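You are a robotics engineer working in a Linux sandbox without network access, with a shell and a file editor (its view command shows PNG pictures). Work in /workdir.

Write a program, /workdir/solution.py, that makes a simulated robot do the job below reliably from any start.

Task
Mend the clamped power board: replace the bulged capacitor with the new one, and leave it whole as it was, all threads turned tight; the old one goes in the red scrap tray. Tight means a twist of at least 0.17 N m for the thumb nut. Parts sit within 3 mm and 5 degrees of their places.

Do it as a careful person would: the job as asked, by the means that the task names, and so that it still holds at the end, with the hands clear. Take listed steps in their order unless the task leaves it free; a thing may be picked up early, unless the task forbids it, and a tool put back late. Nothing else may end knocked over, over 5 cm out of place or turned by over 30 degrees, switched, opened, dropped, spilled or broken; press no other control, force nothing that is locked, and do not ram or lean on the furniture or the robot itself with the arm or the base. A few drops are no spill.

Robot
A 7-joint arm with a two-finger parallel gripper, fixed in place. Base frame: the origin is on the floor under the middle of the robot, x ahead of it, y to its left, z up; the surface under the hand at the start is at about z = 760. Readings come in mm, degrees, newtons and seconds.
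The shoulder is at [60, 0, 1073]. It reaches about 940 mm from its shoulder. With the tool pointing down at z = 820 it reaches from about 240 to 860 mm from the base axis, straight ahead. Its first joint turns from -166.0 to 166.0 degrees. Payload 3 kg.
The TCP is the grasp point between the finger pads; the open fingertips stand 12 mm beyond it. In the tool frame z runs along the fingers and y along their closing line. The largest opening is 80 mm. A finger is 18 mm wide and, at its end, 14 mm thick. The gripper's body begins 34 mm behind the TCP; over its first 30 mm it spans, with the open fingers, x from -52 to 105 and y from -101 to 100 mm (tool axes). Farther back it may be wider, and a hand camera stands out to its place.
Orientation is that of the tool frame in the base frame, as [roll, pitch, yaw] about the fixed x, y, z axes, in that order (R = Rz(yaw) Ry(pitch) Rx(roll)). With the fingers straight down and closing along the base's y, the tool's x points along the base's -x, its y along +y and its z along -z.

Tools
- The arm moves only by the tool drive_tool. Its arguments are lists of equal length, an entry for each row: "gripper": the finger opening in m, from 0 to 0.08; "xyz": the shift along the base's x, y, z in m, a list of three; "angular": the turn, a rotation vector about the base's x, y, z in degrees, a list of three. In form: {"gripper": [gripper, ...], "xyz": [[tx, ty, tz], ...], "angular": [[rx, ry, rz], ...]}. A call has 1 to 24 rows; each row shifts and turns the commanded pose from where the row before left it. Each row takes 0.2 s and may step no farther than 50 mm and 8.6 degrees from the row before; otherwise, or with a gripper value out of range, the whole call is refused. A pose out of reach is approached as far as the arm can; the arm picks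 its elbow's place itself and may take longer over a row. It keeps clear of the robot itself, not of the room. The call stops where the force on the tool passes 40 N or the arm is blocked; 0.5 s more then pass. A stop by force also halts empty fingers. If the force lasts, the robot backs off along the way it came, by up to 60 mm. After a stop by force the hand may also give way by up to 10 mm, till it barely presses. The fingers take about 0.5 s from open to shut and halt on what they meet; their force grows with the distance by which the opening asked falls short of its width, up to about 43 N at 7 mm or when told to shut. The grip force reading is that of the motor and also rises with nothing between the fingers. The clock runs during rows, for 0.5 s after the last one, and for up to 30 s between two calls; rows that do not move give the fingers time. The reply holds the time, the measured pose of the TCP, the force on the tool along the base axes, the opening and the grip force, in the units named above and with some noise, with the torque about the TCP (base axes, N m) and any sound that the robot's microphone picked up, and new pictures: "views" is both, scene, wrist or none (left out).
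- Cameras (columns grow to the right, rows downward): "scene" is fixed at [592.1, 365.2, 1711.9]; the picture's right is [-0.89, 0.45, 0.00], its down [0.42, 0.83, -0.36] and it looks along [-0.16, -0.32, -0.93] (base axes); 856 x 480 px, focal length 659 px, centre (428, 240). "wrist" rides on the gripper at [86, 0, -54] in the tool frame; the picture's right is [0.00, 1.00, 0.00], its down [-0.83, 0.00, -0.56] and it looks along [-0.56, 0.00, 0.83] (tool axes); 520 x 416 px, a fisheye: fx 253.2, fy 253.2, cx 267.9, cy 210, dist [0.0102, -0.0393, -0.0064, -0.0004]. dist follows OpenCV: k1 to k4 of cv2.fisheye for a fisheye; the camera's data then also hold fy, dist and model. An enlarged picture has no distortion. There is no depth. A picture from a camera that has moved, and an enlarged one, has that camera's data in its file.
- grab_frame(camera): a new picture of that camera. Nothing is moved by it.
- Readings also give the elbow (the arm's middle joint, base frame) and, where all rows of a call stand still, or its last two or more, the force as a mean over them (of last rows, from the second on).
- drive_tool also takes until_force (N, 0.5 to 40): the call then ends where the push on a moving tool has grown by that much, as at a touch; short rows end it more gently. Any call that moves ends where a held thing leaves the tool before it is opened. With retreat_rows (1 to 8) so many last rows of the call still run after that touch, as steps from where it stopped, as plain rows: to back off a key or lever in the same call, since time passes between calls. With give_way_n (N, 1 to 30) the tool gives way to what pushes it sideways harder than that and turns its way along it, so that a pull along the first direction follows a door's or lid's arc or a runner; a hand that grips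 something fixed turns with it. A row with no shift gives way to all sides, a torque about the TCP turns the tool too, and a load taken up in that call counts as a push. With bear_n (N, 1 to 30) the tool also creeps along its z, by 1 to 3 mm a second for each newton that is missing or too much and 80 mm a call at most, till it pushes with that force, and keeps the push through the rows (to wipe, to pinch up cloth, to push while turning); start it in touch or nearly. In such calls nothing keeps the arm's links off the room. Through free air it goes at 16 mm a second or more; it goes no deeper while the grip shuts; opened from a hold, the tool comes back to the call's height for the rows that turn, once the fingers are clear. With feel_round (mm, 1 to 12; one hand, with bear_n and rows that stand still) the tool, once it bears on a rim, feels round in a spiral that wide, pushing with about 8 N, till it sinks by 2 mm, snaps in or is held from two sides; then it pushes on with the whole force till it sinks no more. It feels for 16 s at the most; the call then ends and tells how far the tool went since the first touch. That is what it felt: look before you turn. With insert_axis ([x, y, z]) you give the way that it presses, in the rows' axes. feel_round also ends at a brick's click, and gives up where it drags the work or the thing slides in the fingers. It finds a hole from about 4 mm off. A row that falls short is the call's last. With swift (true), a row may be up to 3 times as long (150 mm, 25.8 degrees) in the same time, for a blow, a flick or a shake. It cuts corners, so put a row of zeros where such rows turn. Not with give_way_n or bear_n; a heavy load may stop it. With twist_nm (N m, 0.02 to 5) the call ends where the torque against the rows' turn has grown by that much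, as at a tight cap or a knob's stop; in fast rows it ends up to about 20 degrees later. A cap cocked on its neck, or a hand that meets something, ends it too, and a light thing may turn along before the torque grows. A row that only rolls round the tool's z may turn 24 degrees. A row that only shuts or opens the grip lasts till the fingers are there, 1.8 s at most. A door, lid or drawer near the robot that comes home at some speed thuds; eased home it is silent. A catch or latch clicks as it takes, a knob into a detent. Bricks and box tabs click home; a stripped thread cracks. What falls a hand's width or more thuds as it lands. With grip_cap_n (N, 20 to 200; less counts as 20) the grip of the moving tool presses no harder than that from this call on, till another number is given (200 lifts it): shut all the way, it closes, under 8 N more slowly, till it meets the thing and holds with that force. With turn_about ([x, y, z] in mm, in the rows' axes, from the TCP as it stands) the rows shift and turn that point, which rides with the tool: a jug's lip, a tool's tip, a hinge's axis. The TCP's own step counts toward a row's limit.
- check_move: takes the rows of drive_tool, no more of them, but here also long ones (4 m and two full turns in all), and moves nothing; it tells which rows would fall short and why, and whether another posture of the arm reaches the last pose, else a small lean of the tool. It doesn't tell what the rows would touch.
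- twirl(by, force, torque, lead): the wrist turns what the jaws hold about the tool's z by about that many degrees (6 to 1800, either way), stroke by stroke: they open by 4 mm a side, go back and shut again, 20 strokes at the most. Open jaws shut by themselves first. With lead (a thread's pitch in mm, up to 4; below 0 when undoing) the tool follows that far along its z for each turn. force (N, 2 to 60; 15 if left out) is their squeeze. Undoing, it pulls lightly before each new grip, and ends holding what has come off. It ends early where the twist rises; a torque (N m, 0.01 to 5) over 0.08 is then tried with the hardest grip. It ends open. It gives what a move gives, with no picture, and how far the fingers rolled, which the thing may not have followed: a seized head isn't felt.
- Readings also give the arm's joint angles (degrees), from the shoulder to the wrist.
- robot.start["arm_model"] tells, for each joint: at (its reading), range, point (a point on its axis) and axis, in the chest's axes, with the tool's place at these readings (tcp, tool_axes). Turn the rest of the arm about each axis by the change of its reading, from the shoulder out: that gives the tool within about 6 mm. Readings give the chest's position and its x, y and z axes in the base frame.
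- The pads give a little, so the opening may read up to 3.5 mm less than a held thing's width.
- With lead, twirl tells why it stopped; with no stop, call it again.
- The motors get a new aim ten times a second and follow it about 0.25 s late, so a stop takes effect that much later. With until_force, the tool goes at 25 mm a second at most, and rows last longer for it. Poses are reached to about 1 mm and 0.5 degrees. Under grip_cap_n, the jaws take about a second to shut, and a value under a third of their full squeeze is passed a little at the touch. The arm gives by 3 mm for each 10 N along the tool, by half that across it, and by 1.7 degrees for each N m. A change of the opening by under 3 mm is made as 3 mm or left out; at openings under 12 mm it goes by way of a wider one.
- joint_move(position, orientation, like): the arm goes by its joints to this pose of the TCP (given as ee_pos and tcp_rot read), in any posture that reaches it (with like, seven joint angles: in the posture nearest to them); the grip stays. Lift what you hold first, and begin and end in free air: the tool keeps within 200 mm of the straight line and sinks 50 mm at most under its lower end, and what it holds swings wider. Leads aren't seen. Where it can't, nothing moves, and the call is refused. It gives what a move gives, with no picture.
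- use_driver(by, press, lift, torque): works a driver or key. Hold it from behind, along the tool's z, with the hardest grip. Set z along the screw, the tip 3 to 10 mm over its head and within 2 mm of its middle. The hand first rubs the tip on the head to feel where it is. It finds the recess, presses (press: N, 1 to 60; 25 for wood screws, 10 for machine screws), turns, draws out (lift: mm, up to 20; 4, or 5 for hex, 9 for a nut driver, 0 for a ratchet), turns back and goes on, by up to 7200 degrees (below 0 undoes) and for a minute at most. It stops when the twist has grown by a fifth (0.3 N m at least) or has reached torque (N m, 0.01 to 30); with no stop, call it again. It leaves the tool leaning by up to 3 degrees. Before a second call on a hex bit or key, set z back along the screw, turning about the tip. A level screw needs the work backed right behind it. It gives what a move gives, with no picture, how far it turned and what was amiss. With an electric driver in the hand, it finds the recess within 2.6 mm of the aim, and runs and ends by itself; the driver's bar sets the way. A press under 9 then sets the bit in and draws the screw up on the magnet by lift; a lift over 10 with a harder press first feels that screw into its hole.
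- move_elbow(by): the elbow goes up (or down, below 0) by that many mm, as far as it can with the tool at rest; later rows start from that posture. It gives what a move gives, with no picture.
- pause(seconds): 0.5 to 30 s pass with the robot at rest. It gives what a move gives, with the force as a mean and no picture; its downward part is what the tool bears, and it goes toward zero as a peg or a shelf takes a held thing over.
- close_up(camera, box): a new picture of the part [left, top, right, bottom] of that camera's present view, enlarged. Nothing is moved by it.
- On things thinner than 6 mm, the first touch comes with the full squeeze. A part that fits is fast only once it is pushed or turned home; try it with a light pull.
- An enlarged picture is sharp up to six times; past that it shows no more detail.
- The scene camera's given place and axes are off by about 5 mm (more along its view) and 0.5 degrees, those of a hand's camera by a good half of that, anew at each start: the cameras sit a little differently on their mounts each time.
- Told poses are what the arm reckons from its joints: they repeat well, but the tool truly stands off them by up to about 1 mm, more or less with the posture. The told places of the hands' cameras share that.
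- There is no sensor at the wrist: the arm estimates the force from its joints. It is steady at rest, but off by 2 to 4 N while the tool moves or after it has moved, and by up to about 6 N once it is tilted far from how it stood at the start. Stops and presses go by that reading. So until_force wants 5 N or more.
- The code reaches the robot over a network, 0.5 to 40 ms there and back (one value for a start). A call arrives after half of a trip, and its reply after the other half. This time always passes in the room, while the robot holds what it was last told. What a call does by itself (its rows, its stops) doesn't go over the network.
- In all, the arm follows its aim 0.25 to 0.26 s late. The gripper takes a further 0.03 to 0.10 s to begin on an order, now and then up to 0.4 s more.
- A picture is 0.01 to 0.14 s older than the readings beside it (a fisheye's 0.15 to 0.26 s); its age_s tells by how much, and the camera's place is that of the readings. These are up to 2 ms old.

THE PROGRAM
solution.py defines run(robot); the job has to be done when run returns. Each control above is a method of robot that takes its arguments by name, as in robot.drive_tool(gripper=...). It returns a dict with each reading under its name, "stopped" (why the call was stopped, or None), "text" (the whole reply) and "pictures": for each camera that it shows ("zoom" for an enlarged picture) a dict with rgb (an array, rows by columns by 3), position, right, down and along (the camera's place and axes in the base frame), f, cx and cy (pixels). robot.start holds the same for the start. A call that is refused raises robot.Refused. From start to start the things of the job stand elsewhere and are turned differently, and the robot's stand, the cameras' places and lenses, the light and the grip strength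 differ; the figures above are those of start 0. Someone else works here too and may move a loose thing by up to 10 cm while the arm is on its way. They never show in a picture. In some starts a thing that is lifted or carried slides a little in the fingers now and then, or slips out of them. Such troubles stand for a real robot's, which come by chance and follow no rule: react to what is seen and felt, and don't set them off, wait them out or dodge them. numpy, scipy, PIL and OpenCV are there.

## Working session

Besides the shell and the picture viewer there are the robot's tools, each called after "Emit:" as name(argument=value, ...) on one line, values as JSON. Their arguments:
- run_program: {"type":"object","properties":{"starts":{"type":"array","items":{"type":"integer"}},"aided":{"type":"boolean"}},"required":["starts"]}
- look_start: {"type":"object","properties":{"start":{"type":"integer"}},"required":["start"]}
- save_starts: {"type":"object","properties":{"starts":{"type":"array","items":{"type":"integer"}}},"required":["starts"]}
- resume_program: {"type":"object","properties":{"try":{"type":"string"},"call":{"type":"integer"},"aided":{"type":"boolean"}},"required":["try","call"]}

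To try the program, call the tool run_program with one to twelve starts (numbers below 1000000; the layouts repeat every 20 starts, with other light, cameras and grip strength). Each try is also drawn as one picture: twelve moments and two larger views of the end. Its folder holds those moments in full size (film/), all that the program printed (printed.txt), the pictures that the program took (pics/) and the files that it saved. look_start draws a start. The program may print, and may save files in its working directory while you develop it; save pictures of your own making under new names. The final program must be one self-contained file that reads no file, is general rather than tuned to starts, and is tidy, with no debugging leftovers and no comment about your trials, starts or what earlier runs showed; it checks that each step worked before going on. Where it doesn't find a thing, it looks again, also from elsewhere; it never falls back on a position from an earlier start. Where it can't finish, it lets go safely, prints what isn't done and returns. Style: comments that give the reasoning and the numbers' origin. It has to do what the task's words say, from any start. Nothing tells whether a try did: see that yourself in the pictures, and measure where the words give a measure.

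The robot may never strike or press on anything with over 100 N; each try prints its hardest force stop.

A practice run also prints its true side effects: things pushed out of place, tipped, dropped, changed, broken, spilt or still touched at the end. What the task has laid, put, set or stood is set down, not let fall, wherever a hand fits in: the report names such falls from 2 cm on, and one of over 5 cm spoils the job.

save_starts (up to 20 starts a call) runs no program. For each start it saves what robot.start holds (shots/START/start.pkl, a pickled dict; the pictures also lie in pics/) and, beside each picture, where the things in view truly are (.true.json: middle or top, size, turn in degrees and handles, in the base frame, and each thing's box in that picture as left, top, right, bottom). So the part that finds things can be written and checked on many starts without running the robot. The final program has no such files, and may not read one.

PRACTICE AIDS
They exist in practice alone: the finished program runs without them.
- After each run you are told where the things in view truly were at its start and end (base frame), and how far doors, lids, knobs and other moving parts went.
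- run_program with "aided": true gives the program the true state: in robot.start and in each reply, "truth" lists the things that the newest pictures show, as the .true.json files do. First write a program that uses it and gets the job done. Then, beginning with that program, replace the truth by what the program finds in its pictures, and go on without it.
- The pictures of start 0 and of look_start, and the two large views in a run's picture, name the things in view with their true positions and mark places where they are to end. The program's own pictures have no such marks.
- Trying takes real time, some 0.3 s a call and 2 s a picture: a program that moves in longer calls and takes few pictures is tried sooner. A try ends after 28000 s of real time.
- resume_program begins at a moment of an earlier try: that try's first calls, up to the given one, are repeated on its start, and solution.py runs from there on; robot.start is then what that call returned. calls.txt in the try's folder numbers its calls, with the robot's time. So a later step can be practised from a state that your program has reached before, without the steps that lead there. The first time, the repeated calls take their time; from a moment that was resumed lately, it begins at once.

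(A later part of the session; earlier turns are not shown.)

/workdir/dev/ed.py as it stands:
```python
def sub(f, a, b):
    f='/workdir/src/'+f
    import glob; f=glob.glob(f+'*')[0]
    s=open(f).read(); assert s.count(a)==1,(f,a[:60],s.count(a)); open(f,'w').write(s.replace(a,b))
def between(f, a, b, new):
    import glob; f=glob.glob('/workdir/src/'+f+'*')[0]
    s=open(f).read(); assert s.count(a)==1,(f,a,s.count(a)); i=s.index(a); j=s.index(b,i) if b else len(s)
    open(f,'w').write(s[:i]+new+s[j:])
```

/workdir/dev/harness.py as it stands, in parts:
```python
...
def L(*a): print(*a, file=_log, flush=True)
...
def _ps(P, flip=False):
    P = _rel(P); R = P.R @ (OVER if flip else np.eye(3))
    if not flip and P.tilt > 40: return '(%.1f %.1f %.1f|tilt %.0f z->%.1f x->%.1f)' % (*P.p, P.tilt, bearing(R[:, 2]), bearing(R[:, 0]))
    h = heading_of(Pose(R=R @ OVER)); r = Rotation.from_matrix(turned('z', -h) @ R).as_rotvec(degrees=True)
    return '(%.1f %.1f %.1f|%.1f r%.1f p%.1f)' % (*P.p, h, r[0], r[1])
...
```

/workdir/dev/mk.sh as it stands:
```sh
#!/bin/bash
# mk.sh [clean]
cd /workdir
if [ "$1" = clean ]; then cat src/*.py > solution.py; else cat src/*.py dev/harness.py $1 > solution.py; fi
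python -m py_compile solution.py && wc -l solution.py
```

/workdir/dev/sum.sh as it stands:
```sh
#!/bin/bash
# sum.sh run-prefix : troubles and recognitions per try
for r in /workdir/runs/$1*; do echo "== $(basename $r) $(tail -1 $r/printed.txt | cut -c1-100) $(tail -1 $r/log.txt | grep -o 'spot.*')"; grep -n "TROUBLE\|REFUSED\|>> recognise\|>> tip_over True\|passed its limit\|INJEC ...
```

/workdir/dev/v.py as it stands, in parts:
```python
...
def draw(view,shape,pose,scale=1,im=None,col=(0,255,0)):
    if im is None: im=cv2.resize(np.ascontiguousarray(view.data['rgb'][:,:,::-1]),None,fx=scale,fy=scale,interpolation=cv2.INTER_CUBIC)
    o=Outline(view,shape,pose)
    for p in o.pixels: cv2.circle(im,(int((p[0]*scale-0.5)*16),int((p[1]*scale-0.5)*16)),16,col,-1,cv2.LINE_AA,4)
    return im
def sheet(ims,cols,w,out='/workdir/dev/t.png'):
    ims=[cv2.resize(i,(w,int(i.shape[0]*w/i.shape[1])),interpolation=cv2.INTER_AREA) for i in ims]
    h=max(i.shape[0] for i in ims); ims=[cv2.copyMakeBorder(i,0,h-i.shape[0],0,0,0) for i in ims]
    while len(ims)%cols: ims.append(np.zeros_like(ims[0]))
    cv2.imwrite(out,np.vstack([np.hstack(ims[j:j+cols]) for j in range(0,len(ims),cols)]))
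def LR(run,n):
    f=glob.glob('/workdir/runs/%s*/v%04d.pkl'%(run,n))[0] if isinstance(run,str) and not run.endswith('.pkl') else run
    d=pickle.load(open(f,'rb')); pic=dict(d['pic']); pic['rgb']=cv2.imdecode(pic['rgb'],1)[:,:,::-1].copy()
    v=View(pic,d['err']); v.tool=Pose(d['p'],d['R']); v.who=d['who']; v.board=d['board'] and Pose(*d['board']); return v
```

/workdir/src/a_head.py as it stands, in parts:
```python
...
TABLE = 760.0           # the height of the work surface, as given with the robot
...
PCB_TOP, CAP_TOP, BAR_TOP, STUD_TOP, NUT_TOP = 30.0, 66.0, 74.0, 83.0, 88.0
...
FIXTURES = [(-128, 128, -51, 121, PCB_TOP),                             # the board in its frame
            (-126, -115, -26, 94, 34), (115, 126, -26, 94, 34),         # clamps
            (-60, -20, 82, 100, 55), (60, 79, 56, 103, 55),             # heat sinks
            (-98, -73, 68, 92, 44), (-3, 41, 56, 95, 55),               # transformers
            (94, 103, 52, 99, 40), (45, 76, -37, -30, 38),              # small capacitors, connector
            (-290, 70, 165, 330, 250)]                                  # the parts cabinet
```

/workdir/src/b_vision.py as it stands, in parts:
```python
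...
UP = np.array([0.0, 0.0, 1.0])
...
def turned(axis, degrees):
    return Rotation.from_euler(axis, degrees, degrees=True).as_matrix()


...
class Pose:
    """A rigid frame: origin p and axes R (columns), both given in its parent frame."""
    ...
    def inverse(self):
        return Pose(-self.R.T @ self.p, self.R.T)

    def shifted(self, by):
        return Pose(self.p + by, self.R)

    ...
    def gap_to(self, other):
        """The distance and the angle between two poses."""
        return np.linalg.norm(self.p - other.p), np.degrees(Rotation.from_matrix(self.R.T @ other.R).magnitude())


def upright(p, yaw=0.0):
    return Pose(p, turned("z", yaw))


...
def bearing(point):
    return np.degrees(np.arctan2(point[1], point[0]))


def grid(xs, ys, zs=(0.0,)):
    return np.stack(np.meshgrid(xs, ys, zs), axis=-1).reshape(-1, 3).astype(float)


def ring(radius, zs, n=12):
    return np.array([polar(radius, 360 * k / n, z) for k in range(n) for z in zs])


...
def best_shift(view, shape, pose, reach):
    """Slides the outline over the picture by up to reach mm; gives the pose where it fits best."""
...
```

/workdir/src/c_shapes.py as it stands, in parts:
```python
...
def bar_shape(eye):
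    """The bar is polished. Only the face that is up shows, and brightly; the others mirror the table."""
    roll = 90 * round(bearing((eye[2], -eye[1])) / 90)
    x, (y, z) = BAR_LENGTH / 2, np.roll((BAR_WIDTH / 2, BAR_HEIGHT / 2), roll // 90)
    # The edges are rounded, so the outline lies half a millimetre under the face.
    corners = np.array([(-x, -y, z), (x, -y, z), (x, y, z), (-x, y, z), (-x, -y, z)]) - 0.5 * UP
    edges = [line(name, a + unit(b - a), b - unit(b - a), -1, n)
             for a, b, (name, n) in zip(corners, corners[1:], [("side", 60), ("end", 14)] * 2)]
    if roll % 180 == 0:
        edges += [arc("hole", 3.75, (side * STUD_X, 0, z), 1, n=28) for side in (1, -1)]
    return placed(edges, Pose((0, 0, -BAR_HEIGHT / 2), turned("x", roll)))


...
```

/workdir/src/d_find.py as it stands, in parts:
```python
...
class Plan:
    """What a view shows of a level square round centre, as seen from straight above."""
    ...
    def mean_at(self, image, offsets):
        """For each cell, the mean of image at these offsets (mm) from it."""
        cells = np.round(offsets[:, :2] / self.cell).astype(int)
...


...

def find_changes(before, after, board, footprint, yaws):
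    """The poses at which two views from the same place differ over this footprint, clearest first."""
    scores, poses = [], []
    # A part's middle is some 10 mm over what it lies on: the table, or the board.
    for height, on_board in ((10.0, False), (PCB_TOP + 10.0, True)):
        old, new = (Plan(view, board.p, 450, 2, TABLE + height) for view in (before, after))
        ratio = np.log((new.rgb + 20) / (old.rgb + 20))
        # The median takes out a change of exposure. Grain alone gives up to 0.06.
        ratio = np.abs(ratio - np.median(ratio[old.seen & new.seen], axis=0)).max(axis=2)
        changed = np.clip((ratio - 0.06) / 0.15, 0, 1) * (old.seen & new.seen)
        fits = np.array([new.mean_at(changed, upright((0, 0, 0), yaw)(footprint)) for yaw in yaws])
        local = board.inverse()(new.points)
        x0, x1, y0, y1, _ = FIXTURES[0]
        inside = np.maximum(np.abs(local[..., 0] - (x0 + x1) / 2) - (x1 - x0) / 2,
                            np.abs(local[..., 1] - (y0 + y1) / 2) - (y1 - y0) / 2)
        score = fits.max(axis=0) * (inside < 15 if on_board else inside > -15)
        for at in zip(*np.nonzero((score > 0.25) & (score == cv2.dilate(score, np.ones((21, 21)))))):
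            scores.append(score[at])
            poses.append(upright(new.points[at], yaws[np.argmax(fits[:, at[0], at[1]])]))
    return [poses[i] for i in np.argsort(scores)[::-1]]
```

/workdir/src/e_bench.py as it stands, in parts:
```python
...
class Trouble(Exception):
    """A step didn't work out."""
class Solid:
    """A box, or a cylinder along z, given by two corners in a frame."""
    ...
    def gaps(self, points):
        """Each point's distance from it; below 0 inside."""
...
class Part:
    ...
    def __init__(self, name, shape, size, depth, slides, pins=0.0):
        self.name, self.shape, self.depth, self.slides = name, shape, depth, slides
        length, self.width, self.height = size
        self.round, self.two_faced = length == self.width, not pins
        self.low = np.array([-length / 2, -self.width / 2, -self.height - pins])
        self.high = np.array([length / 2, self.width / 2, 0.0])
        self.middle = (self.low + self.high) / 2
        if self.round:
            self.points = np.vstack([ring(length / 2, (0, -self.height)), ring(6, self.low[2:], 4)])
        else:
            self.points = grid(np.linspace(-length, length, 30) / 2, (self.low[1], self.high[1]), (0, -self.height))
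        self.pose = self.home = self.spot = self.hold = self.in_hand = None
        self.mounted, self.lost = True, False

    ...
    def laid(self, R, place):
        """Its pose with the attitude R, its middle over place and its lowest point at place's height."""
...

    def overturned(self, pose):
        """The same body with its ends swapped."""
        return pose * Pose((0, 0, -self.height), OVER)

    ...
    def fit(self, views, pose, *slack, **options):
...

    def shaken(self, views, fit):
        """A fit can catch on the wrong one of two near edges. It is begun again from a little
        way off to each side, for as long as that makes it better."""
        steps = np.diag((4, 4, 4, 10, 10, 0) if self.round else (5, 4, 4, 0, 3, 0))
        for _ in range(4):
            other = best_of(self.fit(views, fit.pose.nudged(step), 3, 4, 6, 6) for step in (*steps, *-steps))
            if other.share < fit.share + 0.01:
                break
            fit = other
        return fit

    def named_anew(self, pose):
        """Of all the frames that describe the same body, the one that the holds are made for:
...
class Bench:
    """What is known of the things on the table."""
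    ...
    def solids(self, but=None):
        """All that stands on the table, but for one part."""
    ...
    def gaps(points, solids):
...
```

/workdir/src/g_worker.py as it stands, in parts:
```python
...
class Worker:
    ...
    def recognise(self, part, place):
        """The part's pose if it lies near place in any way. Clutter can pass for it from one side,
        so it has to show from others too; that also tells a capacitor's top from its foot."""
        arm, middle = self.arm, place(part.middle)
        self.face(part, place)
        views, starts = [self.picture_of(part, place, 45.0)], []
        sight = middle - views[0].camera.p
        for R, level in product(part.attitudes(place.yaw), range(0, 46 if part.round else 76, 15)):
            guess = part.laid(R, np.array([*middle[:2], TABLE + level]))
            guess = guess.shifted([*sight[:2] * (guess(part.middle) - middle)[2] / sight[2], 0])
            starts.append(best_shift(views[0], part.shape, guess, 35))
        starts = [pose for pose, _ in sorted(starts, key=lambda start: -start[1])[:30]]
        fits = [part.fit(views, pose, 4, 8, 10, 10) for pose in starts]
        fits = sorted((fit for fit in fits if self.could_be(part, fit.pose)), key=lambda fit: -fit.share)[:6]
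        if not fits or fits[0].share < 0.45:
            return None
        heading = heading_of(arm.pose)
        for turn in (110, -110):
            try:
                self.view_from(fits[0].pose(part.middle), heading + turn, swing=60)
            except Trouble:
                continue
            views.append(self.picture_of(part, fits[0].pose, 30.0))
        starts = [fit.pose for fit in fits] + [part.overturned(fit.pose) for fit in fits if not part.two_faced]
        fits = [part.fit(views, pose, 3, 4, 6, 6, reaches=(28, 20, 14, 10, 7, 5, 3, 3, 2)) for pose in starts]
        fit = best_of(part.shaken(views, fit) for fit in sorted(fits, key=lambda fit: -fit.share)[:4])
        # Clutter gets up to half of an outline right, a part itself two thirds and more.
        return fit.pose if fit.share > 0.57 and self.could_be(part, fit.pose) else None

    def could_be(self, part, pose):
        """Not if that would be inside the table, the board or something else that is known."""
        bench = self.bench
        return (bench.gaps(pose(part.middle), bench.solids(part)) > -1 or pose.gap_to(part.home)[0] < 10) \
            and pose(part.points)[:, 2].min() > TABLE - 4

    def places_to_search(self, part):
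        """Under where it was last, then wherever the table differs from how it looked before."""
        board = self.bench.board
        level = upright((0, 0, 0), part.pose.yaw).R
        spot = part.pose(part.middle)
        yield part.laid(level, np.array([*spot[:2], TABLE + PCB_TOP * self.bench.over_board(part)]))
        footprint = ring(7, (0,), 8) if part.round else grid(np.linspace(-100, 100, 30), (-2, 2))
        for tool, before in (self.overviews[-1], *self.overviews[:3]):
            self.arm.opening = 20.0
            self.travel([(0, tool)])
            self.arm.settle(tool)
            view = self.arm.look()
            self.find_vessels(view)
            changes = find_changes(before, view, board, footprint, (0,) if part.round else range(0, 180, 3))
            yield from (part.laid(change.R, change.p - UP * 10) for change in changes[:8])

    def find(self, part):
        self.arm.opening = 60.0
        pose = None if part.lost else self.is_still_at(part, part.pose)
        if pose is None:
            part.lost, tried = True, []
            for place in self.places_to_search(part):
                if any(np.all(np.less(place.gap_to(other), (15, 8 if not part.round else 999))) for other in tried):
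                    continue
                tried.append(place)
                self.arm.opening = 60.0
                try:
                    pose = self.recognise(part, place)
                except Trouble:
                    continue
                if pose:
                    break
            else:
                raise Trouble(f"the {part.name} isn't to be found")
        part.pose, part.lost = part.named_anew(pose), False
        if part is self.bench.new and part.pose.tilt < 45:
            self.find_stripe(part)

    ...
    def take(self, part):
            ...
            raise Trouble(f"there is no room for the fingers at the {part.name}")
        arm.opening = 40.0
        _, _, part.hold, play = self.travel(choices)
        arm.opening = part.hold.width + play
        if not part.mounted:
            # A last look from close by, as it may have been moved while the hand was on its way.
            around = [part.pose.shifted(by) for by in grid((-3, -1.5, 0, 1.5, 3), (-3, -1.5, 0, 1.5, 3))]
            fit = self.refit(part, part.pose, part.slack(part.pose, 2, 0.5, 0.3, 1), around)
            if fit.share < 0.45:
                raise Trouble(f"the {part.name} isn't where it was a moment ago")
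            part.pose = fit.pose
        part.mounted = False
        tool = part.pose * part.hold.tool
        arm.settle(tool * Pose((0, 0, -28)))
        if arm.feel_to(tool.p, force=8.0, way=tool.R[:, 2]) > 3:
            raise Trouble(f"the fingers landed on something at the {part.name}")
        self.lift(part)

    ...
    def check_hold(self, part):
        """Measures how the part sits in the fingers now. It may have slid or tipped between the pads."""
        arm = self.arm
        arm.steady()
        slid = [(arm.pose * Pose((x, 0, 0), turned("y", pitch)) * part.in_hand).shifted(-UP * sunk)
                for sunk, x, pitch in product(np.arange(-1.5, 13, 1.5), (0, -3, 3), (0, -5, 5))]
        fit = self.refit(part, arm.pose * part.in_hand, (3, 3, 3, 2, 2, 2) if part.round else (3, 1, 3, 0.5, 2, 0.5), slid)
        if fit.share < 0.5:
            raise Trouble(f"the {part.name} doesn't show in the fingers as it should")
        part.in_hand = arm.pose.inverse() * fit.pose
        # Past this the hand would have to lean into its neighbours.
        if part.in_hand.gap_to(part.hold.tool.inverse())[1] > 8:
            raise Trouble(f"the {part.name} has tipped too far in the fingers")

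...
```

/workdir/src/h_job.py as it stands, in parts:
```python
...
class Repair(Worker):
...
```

```bash
cd /workdir && cat > dev/t.py <<'EOF'
exec(open('/workdir/dev/v.py').read())
a=LR('035_start104',348); b=LR('035_start104',371); c=LR('035_start104',45)
sheet([np.ascontiguousarray(v.data['rgb'][:,:,::-1]) for v in (a,b,c)],3,520)
EOF
python dev/t.py
```

```text
(no output)
```

View /workdir/dev/t.png

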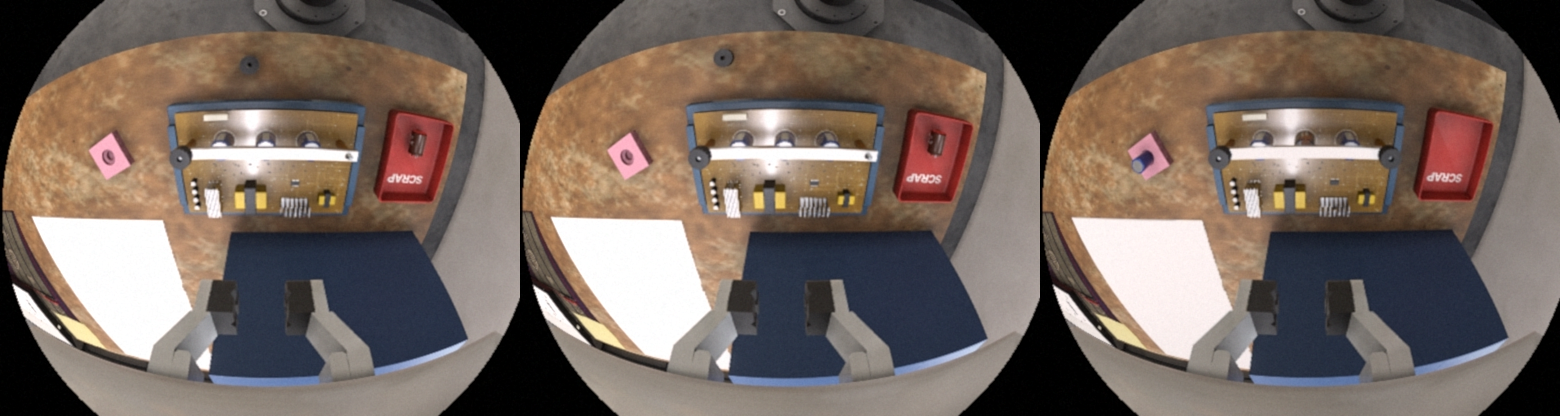

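```bash
cd /workdir && grep -h "FIT.*bar_shape" runs/03[45]*/log.txt | awk '{for(i=1;i<=NF;i++) if($i ~ /^0\.[0-9][0-9]$/ && $(i+1) ~ /^\{/) {s=$i; t=""; for(j=i+1;j<=NF;j++) t=t" "$j; print s, t}}' | sort -n | head -24; grep -l "FIT.*bar_shape.* 0.45 {" runs/03[45]*/log.txt
```

```text
0.36  {'end': 0.49, 'side': 0.33}
0.45  {'end': 0.5, 'hole': 0.0, 'side': 0.65}
0.45  {'end': 0.5, 'hole': 0.0, 'side': 0.65}
0.51  {'end': 0.21, 'hole': 0.09, 'side': 0.78}
0.58  {'end': 0.39, 'hole': 0.23, 'side': 0.79}
0.58  {'end': 0.39, 'hole': 0.23, 'side': 0.79}
0.62  {'end': 0.2, 'hole': 0.26, 'side': 0.89}
0.76  {'end': 0.5, 'hole': 1.0, 'side': 0.72}
0.83  {'end': 0.82, 'hole': 1.0, 'side': 0.76}
0.87  {'end': 0.5, 'hole': 1.0, 'side': 0.89}
0.87  {'end': 0.5, 'hole': 1.0, 'side': 0.9}
0.88  {'end': 0.5, 'hole': 0.98, 'side': 0.93}
0.88  {'end': 0.5, 'hole': 1.0, 'side': 0.91}
0.88  {'end': 0.5, 'hole': 1.0, 'side': 0.92}
0.89  {'end': 0.5, 'hole': 1.0, 'side': 0.93}
0.89  {'end': 0.5, 'hole': 1.0, 'side': 0.93}
0.89  {'end': 0.86, 'hole': 0.88, 'side': 0.91}
0.90  {'end': 0.5, 'hole': 0.96, 'side': 0.96}
0.90  {'end': 0.5, 'hole': 1.0, 'side': 0.95}
0.90  {'end': 0.5, 'hole': 1.0, 'side': 0.95}
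0.90  {'end': 1.0, 'hole': 0.64, 'side': 1.0}
0.91  {'end': 0.5, 'hole': 1.0, 'side': 0.96}
0.92  {'end': 0.64, 'hole': 1.0, 'side': 0.94}
0.92  {'end': 1.0, 'hole': 0.77, 'side': 0.97}
runs/035_start107/log.txt
```

```bash
cd /workdir && cat > /tmp/e.py <<'EOF'
exec(open('/workdir/dev/ed.py').read())
between('d_', 'def find_changes(', None, '''def find_changes(before, after, board, footprint, yaws):
    """The poses at which two views from the same place differ over this footprint, each with its clearness."""
    # A part's middle is some 10 mm over what it lies on: the table, or the board.
    for height, on_board in ((10.0, False), (PCB_TOP + 10.0, True)):
        old, new = (Plan(view, board.p, 450, 2, TABLE + height) for view in (before, after))
        seen = cv2.erode((old.seen & new.seen).astype(np.uint8), np.ones((15, 15))) > 0
        ratio = np.log((new.rgb + 20) / (old.rgb + 20))
        # The median takes out a change of exposure. Grain alone gives up to 0.06.
        ratio = np.abs(ratio - np.median(ratio[seen], axis=0)).max(axis=2)
        changed = np.tanh(np.maximum(ratio - 0.06, 0) / 0.2) * seen
        local = board.inverse()(new.points)
        x0, x1, y0, y1, _ = FIXTURES[0]
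        inside = np.maximum(np.abs(local[..., 0] - (x0 + x1) / 2) - (x1 - x0) / 2,
                            np.abs(local[..., 1] - (y0 + y1) / 2) - (y1 - y0) / 2)
        allowed = inside < 15 if on_board else inside > -15
        for _ in range(6):
            scores = np.array([new.mean_at(changed, upright((0, 0, 0), yaw)(footprint)) for yaw in yaws]) * allowed
            k, *at = np.unravel_index(np.argmax(scores), scores.shape)
            if scores.max() < 0.22:
                break
            pose = upright(new.points[tuple(at)], yaws[k])
            yield scores.max(), pose
            # What this pose explains is wiped out, so that the next one is a different thing.
            changed[Solid(pose, footprint.min(axis=0), footprint.max(axis=0)).gaps(new.points) < 12] = 0
''')
sub('c_', '[("side", 60), ("end", 14)]', '[("side", 32), ("end", 14)]')
sub('e_', '''        self.pose = self.home = self.spot''', '''        # A right fit gets more of the outline than this. The bar's sides match wherever it is slid to.
        self.least_share = 0.47 if self.round else 0.62
        self.pose = self.home = self.spot''')
sub('e_', '''        steps = np.diag((4, 4, 4, 10, 10, 0) if self.round else (5, 4, 4, 0, 3, 0))
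''', '''        steps = np.diag((4, 4, 4, 10, 10, 0)) if self.round else np.vstack(
            [np.diag((5, 4, 4, 0, 3, 0)), np.outer(range(15, 91, 15), np.eye(6)[0])])
        steps = steps[steps.any(axis=1)]
''')
sub('e_', '''    def overturned(self, pose):
''', '''    def on_top(self, pose):
        """The pose, raised if it would reach into the table."""
        return pose.shifted(UP * max(0.0, TABLE - pose(self.points)[:, 2].min()))

    def overturned(self, pose):
''')
sub('g_', 'for tool, before in (self.overviews[-1], *self.overviews[:3]):', 'for tool, before in (self.overviews[-1], *self.overviews[2::-1]):')
sub('g_', '''            yield from (part.laid(change.R, change.p - UP * 10) for change in changes[:8])
''', '''            # What falls, rolls or is pushed aside mostly stays near.
            changes = sorted(changes, key=lambda change: np.linalg.norm((change[1].p - spot)[:2]) / 400 - change[0])
            yield from (part.laid(pose.R, pose.p - UP * 10) for _, pose in changes)
''')
sub('g_', 'part.pose, part.lost = part.named_anew(pose), False', 'part.pose, part.lost = part.named_anew(part.on_top(pose)), False')
sub('g_', '''            if fit.share < 0.45:
                raise Trouble(f"the {part.name} isn't where it was a moment ago")
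            part.pose = fit.pose''', '''            if fit.share < part.least_share:
                raise Trouble(f"the {part.name} isn't where it was a moment ago")
            part.pose = part.on_top(fit.pose)''')
sub('g_', '''        if fit.share < 0.5:
            raise Trouble(f"the {part.name} doesn't show in''', '''        if fit.share < part.least_share:
            raise Trouble(f"the {part.name} doesn't show in''')
EOF
python /tmp/e.py; cat > dev/t.py <<'EOF'
exec(open('/workdir/dev/v.py').read())
import time
b=LR('035_start104',371)
for n in (348,45):
    a=LR('035_start104',n); t=time.time()
    print(n,[(round(float(s),2),b.board.inverse()(p.p).round().tolist()) for s,p in find_changes(a,b,b.board,ring(7,(0,),8),(0,))],time.time()-t)
EOF
python dev/t.py; grep -n "grab_frame.*\(overview\|places\)" runs/035_start107/log.txt runs/035_start10[0-3]/log.txt | grep places; N=20 dev/sum.sh 035_start107
```

```text
348 [(0.99, [72.0, -104.0, 10.0]), (0.97, [22.0, -96.0, 10.0]), (0.51, [-114.0, 408.0, 10.0]), (0.44, [132.0, 390.0, 10.0]), (0.4, [-30.0, 128.0, 10.0]), (0.38, [-110.0, 436.0, 10.0]), (0.38, [-28.0, 104.0, 40.0]), (0.31, [-62.0, -52.0, 40.0]), (0.29, [-58.0, 92.0, 40.0]), (0.27, [48.0, -6.0, 40.0]), (0.26, [70.0, 62.0, 40.0]), (0.23, [42.0, -50.0, 40.0])] 1.0632522106170654
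45 [(1.0, [-218.0, -12.0, 10.0]), (1.0, [256.0, 24.0, 10.0]), (1.0, [-120.0, 26.0, 10.0]), (0.99, [72.0, -104.0, 10.0]), (0.88, [-236.0, 10.0, 10.0]), (0.71, [280.0, 32.0, 10.0]), (1.0, [-108.0, 14.0, 40.0]), (0.91, [-0.0, -4.0, 40.0]), (0.54, [66.0, 60.0, 40.0]), (0.36, [-40.0, 56.0, 40.0]), (0.33, [-58.0, 2.0, 40.0]), (0.31, [-48.0, 98.0, 40.0])] 0.851525068283081
runs/035_start107/log.txt:357:287 grab_frame look<places_to_search<find
== 035_start107 The board is mended. spot (160.0 -100.0 8.0|0.0 r0.0 p0.0) cpu 194.752124563
224:    >> recognise bulged capacitor at (-225.0 22.6 41.1|-0.3 r0.0 p0.0) -> (-222.8 -21.3 14.5|tilt 90 z->-89.6 x->156.2) cpu 14.3
327:!!! TROUBLE the bar doesn't show in the fingers as it should
353:    >> recognise bar at (140.0 -100.3 8.1|0.1 r0.0 p0.0) -> None cpu 27.3
361:    >> recognise bar at (471.2 -139.2 8.1|-149.9 r0.0 p0.0) -> None cpu 18.6
365:    >> recognise bar at (401.9 -177.5 8.1|-152.9 r0.0 p0.0) -> None cpu 16.8
369:    >> recognise bar at (336.9 -208.7 8.1|-155.9 r0.0 p0.0) -> None cpu 16.7
370:!!! TROUBLE the hand can't get there
381:    >> recognise bar at (135.9 -95.9 8.1|-179.9 r0.0 p0.0) -> (181.6 -99.4 6.9|180.0 r-0.0 p0.1) cpu 24.7
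384:!!! TROUBLE there is no room for the fingers at the bar
625:    >> recognise bulged capacitor at (-222.9 -0.8 41.1|90.4 r0.0 p0.0) -> (-223.1 14.6 15.0|tilt 90 z->90.8 x->37.1) cpu 12.5
```

```bash
cd /workdir && cat > dev/t_rec.py <<'EOF'
# t_rec.py runglob [part-name]
exec(open('/workdir/dev/v.py').read())
exec(open('/workdir/src/g_worker.py').read())
import re, time
from multiprocessing import Pool
cases=[]
for f in sorted(glob.glob('/workdir/runs/%s/log.txt'%sys.argv[1])):
    ls=open(f).read().split('\n'); run=f.split('/')[-2]; ns=[]
    for l in ls:
        m=re.match(r'(\d+) (close_up|grab_frame) .*recognise',l)
        if m: ns.append(int(m.group(1)))
        m=re.match(r'\s+>> recognise (.*) at \((\S+) (\S+) (\S+)\|(\S+) ',l)
        if m:
            if len(sys.argv)<3 or sys.argv[2] in m.group(1): cases.append((run,ns,m.group(1),[float(x) for x in m.groups()[1:]]))
            ns=[]
if len(sys.argv)>3: cases=[cases[int(i)] for i in sys.argv[3].split(',')]
last=[None]
_b=best_of
def best_of(f): last[0]=_b(f); return last[0]
class W(Worker):
    def __init__(s,views): s.views=list(views); s.bench=Bench(); s.arm=type('A',(),dict(pose=views[0].tool))
    def face(s,*a,**k): pass
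    def view_from(s,*a,**k):
        if not s.views: raise Trouble()
    def picture_of(s,*a): return s.views.pop(0)
def one(c):
    run,ns,name,at=c; t0=time.process_time(); last[0]=None
    views=[LR(run,n) for n in ns]; b=views[0].board; w=W(views); w.bench.board=b
    part={p.name:p for p in w.bench.parts}[name]; part.home=b*Pose((0,0,500))
    T=pickle.load(open(glob.glob('/workdir/runs/%s/v%04d.pkl'%(run,ns[0]))[0],'rb'))['truth'] or []
    place=b*upright(at[:3],at[3]); middle=place(part.middle)
    T=[t for t in T if name in t['name']]; t=min(T,key=lambda t:np.linalg.norm(np.array(t['centre'])-middle)) if T else None
    r=w.recognise(part,place); fit=last[0]
    if fit is None: return '%s %s %s none'%(run,ns,name[:6]),[]
    P=b.inverse()*fit.pose
    ims=[draw(v,part.shape,fit.pose) for v in views]
    return '%s %s %s %s %.2f mid %s tilt %.0f z->%.0f | truth %s t%s cpu %.0f'%(run,ns,name[:6],'OK' if r else '--',fit.share,P(part.middle).round(0),P.tilt,bearing(P.R[:,2]),t and b.inverse()(t['centre']).round(0),t and t['tilt'],time.process_time()-t0), ims
cv2.setNumThreads(1)
with Pool(os.cpu_count()) as p: R=p.map(one,cases,1)
for r in R: print(r[0])
pickle.dump(R,open('/tmp/rec.pkl','wb'))
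EOF
time python dev/t_rec.py '0[23]*' bar
```

```text
029_start11 [296, 300, 304] bar OK 1.00 mid [315.   0.   4.] tilt 0 z->92 | truth [316.  -0.   4.] t0 cpu 24
029_start11 [354, 359, 363] bar OK 1.00 mid [344.  -1.   4.] tilt 0 z->-94 | truth [345.  -1.   4.] t180 cpu 22
029_start14 [276, 280, 284] bar OK 1.00 mid [220. -88.   7.] tilt 90 z->-90 | truth [219. -89.   6.] t90 cpu 22
029_start14 [294, 298, 302] bar OK 0.94 mid [221. -99.   7.] tilt 90 z->-89 | truth [220. -99.   6.] t90 cpu 19
029_start14 [312, 316, 320] bar OK 1.00 mid [221. -99.   7.] tilt 90 z->91 | truth [220. -99.   6.] t90 cpu 22
029_start14 [330, 334, 338] bar OK 1.00 mid [221. -85.   7.] tilt 90 z->-89 | truth [220. -85.   6.] t90 cpu 29
029_start14 [348, 352, 357] bar OK 0.99 mid [220. -85.   6.] tilt 90 z->91 | truth [220. -85.   6.] t90 cpu 26
029_start14 [368, 372, 376] bar OK 0.88 mid [221. -94.   6.] tilt 90 z->-89 | truth [220. -94.   6.] t90 cpu 24
029_start6 [146, 150, 154] bar OK 0.90 mid [200. 124.   5.] tilt 0 z->138 | truth [200. 125.   5.] t10 cpu 28
035_start101 [260, 264, 269] bar OK 0.97 mid [161. -94.   4.] tilt 0 z->-177 | truth [160. -94.   4.] t0 cpu 29
035_start107 [274, 278, 282] bar -- 0.39 mid [ 217. -131.   58.] tilt 90 z->-86 | truth [ 197. -100.    4.] t0 cpu 26
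035_start107 [291] bar none
035_start107 [295] bar none
035_start107 [299] bar none
035_start107 [303, 307, 311] bar -- 0.41 mid [ 130. -134.   68.] tilt 90 z->91 | truth [ 197. -100.    4.] t0 cpu 23
real	2m57.348s
user	5m13.447s
sys	0m18.603s
```

```bash
cd /workdir && cat > dev/t.py <<'EOF'
exec(open('/workdir/dev/v.py').read())
R=pickle.load(open('/tmp/rec.pkl','rb'))
sheet(R[10][1]+R[14][1],3,520)
EOF
python dev/t.py
```

```text
(no output)
```

View /workdir/dev/t.png

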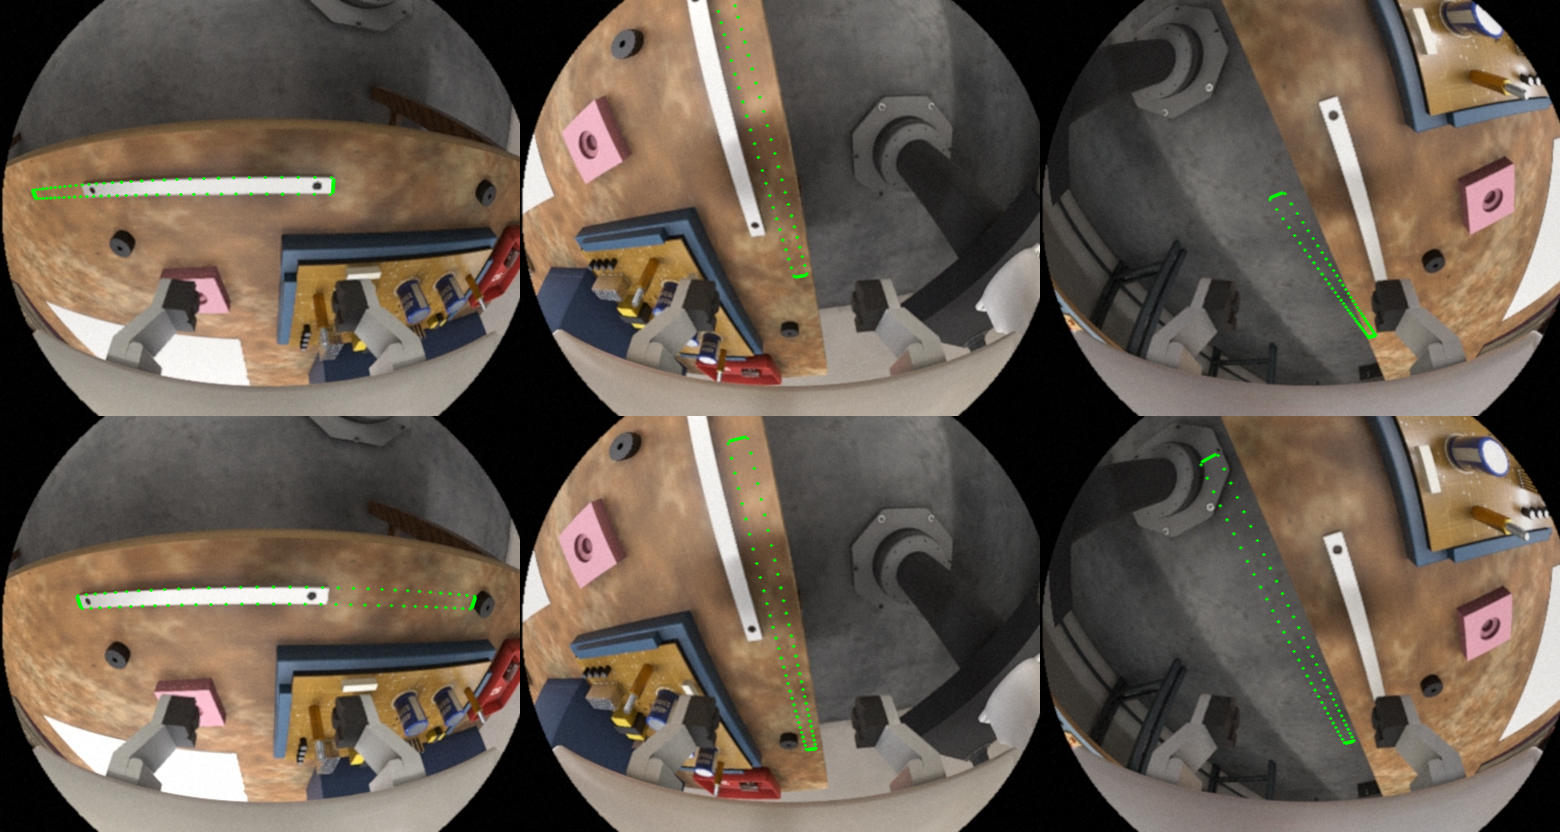

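```bash
cd /workdir && cat > /tmp/e.py <<'EOF'
exec(open('/workdir/dev/ed.py').read())
sub('g_', '''            starts.append(best_shift(views[0], part.shape, guess, 35))
        starts = [pose for pose, _ in sorted(starts, key=lambda start: -start[1])[:30]]
''', '''            if self.gap_round(part, guess) < 25:
                starts.append(best_shift(views[0], part.shape, guess, 35))
        starts = [pose for pose, _ in sorted(starts, key=lambda start: -start[1]) if self.gap_round(part, pose) < 14][:30]
''')
between('g_', '    def could_be(', '    def places_to_search', '''    def gap_round(self, part, pose):
        """How far the part would be from the nearest thing that it could rest on."""
        return self.bench.gaps(pose(part.points), self.bench.solids(part)).min()

    def could_be(self, part, pose):
        """Not if that would be in mid-air, or inside the table, the board or something else that is known."""
        bench = self.bench
        free = bench.gaps(pose(part.middle), bench.solids(part)) > -1 or pose.gap_to(part.home)[0] < 10
        return free and pose(part.points)[:, 2].min() > TABLE - 4 and self.gap_round(part, pose) < 14

''')
EOF
python /tmp/e.py; grep -n "grab_frame.*overview" runs/035_start107/log.txt | head -9 | cut -d: -f2 | cut -d' ' -f1 | tr '\n' ' '; cat > dev/t.py <<'EOF'
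exec(open('/workdir/dev/v.py').read())
import time,re
b=LR('035_start107',287)
ns=[int(l.split()[0]) for l in open('/workdir/runs/035_start107/log.txt') if 'grab_frame look<overview' in l]
for n in ([n for n in ns if n<287][-1],ns[2]):
    a=LR('035_start107',n); t=time.time()
    print(n,[(round(float(s),2),b.board.inverse()(p.p).round().tolist(),round((b.board.inverse()*p).yaw)) for s,p in find_changes(a,b,b.board,grid(np.linspace(-100, 100, 30), (-2, 2)),range(0,180,3))],time.time()-t)
EOF
python dev/t.py; python dev/t_rec.py '035*' bar
```

```text
37 41 45 53 89 122 147 189 234 234 [(0.5, [525.0, -111.0, 10.0], 135), (0.45, [540.0, -95.0, 10.0], 135), (0.45, [133.0, -96.0, 10.0], -180), (0.37, [-110.0, 431.0, 10.0], 90), (0.3, [214.0, -106.0, 10.0], -177), (0.28, [557.0, -78.0, 10.0], 135)] 11.61259412765503
45 [(1.0, [193.0, -101.0, 10.0], -180), (0.66, [-189.0, 448.0, 10.0], 132), (0.62, [-139.0, 17.0, 10.0], -171), (0.57, [148.0, 27.0, 10.0], -180), (0.56, [-116.0, -0.0, 10.0], -168), (0.44, [-120.0, -19.0, 10.0], -168), (0.71, [-16.0, -4.0, 40.0], 171), (0.56, [-120.0, -10.0, 40.0], 174), (0.53, [134.0, 16.0, 40.0], -180), (0.47, [-138.0, -65.0, 40.0], 150), (0.43, [-16.0, 13.0, 40.0], 171)] 20.8034188747406
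035_start101 [260, 264, 269] bar OK 0.97 mid [161. -94.   4.] tilt 0 z->-177 | truth [160. -94.   4.] t0 cpu 17
035_start107 [274, 278, 282] bar OK 0.83 mid [197. -99.   3.] tilt 0 z->179 | truth [ 197. -100.    4.] t0 cpu 18
035_start107 [291] bar none
035_start107 [295] bar none
035_start107 [299] bar none
035_start107 [303, 307, 311] bar OK 0.79 mid [197. -99.   3.] tilt 0 z->-172 | truth [ 197. -100.    4.] t0 cpu 19
```

```bash
cd /workdir && cat > dev/x_drop.py <<'EOF'

# ---- practice only: lets go of the held part in mid-carry to exercise the recovery
import zlib as _zl
_dr = dict(rng=None, part=None, left=None, seen=set(), n=0)
_P = {'thumb nut': 0.3, 'bar': 0.3, 'bulged capacitor': 0.3, 'new capacitor': 0.5}
_MAX = 3
def _hook(spy, k):
    j = _st['job']; part = j.arm.held
    if _dr['rng'] is None: _dr['rng'] = np.random.default_rng(_zl.crc32(spy.start['pictures']['scene']['rgb'].tobytes()))
    rng = _dr['rng']
    if part is not _dr['part']:
        _dr['part'], _dr['left'] = part, None
        key = (id(part), _st.get('step'))
        if part and key not in _dr['seen']:
            _dr['seen'].add(key)
            u, d = rng.random(), rng.uniform(15, 260)
            if u < _P[part.name] and _dr['n'] < _MAX: _dr['left'] = d
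    if part is None or _dr['left'] is None: return None
    cum = np.cumsum(np.linalg.norm(k['xyz'], axis=1) * 1000)
    if cum[-1] < _dr['left']: _dr['left'] -= cum[-1]; return None
    i = int(np.searchsorted(cum, _dr['left'])); _dr['left'] = None; _dr['n'] += 1
    n = min(i + 1, 20, len(cum)); g = (part.hold.width + 4) / 1000; z = [[0.0, 0.0, 0.0]]
    spy.r.drive_tool(gripper=[0.0] * (n - 1) + [g] * 3, xyz=k['xyz'][:n] + z * 2, angular=k['angular'][:n] + z * 2, views='none')
    r = spy.r.drive_tool(gripper=[0.0] * 3, xyz=z * 3, angular=z * 3, views='none'); _st['n'] += 2
    L('INJECT drop', part.name, _ps(Pose(r['ee_pos'], turned('xyz', r['tcp_rot'])), True), 'w', r['width'])
    return r
_st['hook'] = _hook
_w1 = Repair.work_on
def _work(s, part, *a):
    _st['step'] = _st.get('step', 0) + 1
    return _w1(s, part, *a)
Repair.work_on = _work
EOF
dev/mk.sh dev/x_drop.py
```

```text
1673 solution.py
```

Emit:
run_program(starts=[10,12,13,15], aided=true)

```text
start 10: the program ran to its end; ended at 1711 s after 658 calls; force stops 0; side effects: none; picture: runs/036_start10/film.png
truly, at the start (base frame, mm): hold-down bar middle [552.0, 240.0, 830.0], turned -45.0 degrees; new capacitor middle [773.0, 139.0, 785.0], turned -37.0 degrees; thumb nut middle [485.0, 307.0, 841.0], turned -45.0 degrees; thumb nut middle [618.0, 174.0, 841.0], turned -45.0 degrees; bulged capacitor middle [552.0, 240.0, 806.0], turned -45.0 degrees; scrap top [407.0, 414.0, 764.0], turned -45.0 degrees
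truly, at the end (base frame, mm): hold-down bar middle [551.0, 241.0, 830.0], turned -45.0 degrees; new capacitor middle [552.0, 240.0, 806.0], turned -45.0 degrees; thumb nut middle [485.0, 307.0, 841.0], turned 67.0 degrees; thumb nut middle [618.0, 174.0, 841.0], turned -163.0 degrees; bulged capacitor middle [391.0, 401.0, 776.0], turned -45.0 degrees; scrap top [407.0, 414.0, 764.0], turned -45.0 degrees; red scrap tray middle [407.0, 414.0, 775.0], turned -45.0 degrees; small parts cabinet middle [647.0, 491.0, 884.0], turned 135.0 degrees
Trying again: the thumb nut slipped out of the fingers.
Trying again: the bar slipped out of the fingers.
Trying again: the bar isn't where it was a moment ago.
Trying again: the fingers missed the bar.
Trying again: the fingers missed the bar.
Trying again: the fingers missed the bar.
Trying again: the fingers missed the bar.
Trying again: the bar slipped out of the fingers.
Trying again: the bar slipped out of the fingers.
The board is mended.

start 12: the program ran to its end; ended at 3247 s after 1405 calls; force stops 0; side effects: none; picture: runs/036_start12/film.png
truly, at the start (base frame, mm): hold-down bar middle [481.0, 240.0, 830.0], turned -45.0 degrees; new capacitor middle [686.0, 154.0, 785.0], turned -43.0 degrees; thumb nut middle [414.0, 307.0, 841.0], turned -45.0 degrees; thumb nut middle [547.0, 174.0, 841.0], turned -45.0 degrees; bulged capacitor middle [481.0, 240.0, 806.0], turned -45.0 degrees; scrap top [336.0, 414.0, 764.0], turned -45.0 degrees; capacitor holder middle [686.0, 154.0, 768.0], turned -43.0 degrees
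truly, at the end (base frame, mm): hold-down bar middle [513.0, 75.0, 764.0], turned -45.0 degrees; new capacitor middle [686.0, 154.0, 785.0], turned -43.0 degrees; thumb nut middle [356.0, 232.0, 767.0], turned 132.0 degrees; thumb nut middle [624.0, 100.0, 767.0], turned -91.0 degrees; bulged capacitor middle [495.0, 194.0, 808.0], turned 25.0 degrees; scrap top [336.0, 414.0, 764.0], turned -45.0 degrees; capacitor holder middle [686.0, 154.0, 768.0], turned -43.0 degrees; small parts cabinet middle [576.0, 491.0, 884.0], turned 135.0 degrees; red scrap tray middle [336.0, 414.0, 775.0], turned -45.0 degrees
Trying again: the bulged capacitor slipped out of the fingers.
Trying again: there is no room for the fingers at the bulged capacitor.
Trying again: there is no room for the fingers at the bulged capacitor.
Trying again: there is no room for the fingers at the bulged capacitor.
Trying again: there is no room for the fingers at the bulged capacitor.
Trying again: there is no room for the fingers at the bulged capacitor.
Trying again: there is no room for the fingers at the bulged capacitor.
Trying again: there is no room for the fingers at the bulged capacitor.
Trying again: there is no room for the fingers at the bulged capacitor.
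Trying again: there is no room for the fingers at the bulged capacitor.
Trying again: there is no room for the fingers at the bulged capacitor.
Trying again: there is no room for the fingers at the bulged capacitor.
Trying again: the bulged capacitor isn't to be found.
Trying again: there is no room for the fingers at the bulged capacitor.
Stopped: there is no room for the fingers at the bulged capacitor. Not done: put the bulged capacitor in the tray; fit the new capacitor; put the bar back; tighten the first nut; tighten the second nut; see that the bulged capacitor is still in the tray.

start 13: the program ran to its end; ended at 1493 s after 621 calls; force stops 0; side effects: none; picture: runs/036_start13/film.png
truly, at the start (base frame, mm): hold-down bar middle [516.0, 64.0, 830.0], turned -45.0 degrees; new capacitor middle [716.0, -56.0, 785.0], turned -66.0 degrees; thumb nut middle [450.0, 130.0, 841.0], turned -45.0 degrees; thumb nut middle [583.0, -3.0, 841.0], turned -45.0 degrees; bulged capacitor middle [516.0, 64.0, 806.0], turned -45.0 degrees; scrap top [371.0, 237.0, 764.0], turned -45.0 degrees; small drawer marked FEET middle [617.0, 320.0, 967.0], slid to 0.0 (shut 0.0, open 110.0); small drawer marked SALVAGE middle [538.0, 399.0, 967.0], slid to 0.0 (shut 0.0, open 110.0); small drawer marked RESISTORS middle [696.0, 241.0, 967.0], slid to 0.0 (shut 0.0, open 110.0); red scrap tray middle [371.0, 237.0, 775.0], turned -45.0 degrees; small parts cabinet middle [612.0, 315.0, 884.0], turned 135.0 degrees
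truly, at the end (base frame, mm): hold-down bar middle [517.0, 64.0, 830.0], turned -45.0 degrees; new capacitor middle [516.0, 64.0, 806.0], turned -45.0 degrees; thumb nut middle [450.0, 130.0, 841.0], turned -127.0 degrees; thumb nut middle [583.0, -3.0, 841.0], turned -28.0 degrees; bulged capacitor middle [351.0, 215.0, 776.0], turned -45.0 degrees; scrap top [371.0, 237.0, 764.0], turned -45.0 degrees; red scrap tray middle [371.0, 237.0, 775.0], turned -45.0 degrees; small drawer marked SALVAGE middle [538.0, 399.0, 967.0], slid to 0.0 (shut 0.0, open 110.0); small drawer marked FEET middle [617.0, 320.0, 967.0], slid to 0.0 (shut 0.0, open 110.0); small parts cabinet middle [612.0, 315.0, 884.0], turned 135.0 degrees; small drawer marked RESISTORS middle [696.0, 241.0, 967.0], slid to 0.0 (shut 0.0, open 110.0)
truly, parts that move: small drawer marked FEET slides from 0 (shut) to 110 (open) mm: 0 at the start, 0 to 0 on the way, 0 at the end; small drawer marked SALVAGE slides from 0 (shut) to 110 (open) mm: 0 at the start, 0 to 0 on the way, 0 at the end; small drawer marked RESISTORS slides from 0 (shut) to 110 (open) mm: 0 at the start, 0 to 0 on the way, 0 at the end
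Trying again: the new capacitor slipped out of the fingers.
Trying again: the fingers landed on something at the new capacitor.
Trying again: the thumb nut slipped out of the fingers.
Trying again: the thumb nut slipped out of the fingers.
The board is mended.

start 15: the program ran to its end; ended at 1204 s after 454 calls; force stops 0; side effects: none; picture: runs/036_start15/film.png
truly, at the start (base frame, mm): hold-down bar middle [552.0, 240.0, 830.0], turned -45.0 degrees; new capacitor middle [767.0, 145.0, 785.0], turned -32.0 degrees; thumb nut middle [485.0, 307.0, 841.0], turned -45.0 degrees; thumb nut middle [618.0, 174.0, 841.0], turned -45.0 degrees; bulged capacitor middle [552.0, 240.0, 806.0], turned -45.0 degrees; scrap top [407.0, 414.0, 764.0], turned -45.0 degrees; red scrap tray middle [407.0, 414.0, 775.0], turned -45.0 degrees; small parts cabinet middle [647.0, 491.0, 884.0], turned 135.0 degrees
truly, at the end (base frame, mm): hold-down bar middle [552.0, 240.0, 830.0], turned -45.0 degrees; new capacitor middle [552.0, 240.0, 806.0], turned -45.0 degrees; thumb nut middle [485.0, 307.0, 841.0], turned 67.0 degrees; thumb nut middle [618.0, 174.0, 841.0], turned -136.0 degrees; bulged capacitor middle [396.0, 399.0, 776.0], turned -45.0 degrees; scrap top [407.0, 414.0, 764.0], turned -45.0 degrees; red scrap tray middle [407.0, 414.0, 775.0], turned -45.0 degrees; small parts cabinet middle [647.0, 491.0, 884.0], turned 135.0 degrees
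Trying again: the new capacitor slipped out of the fingers.
The board is mended.
```

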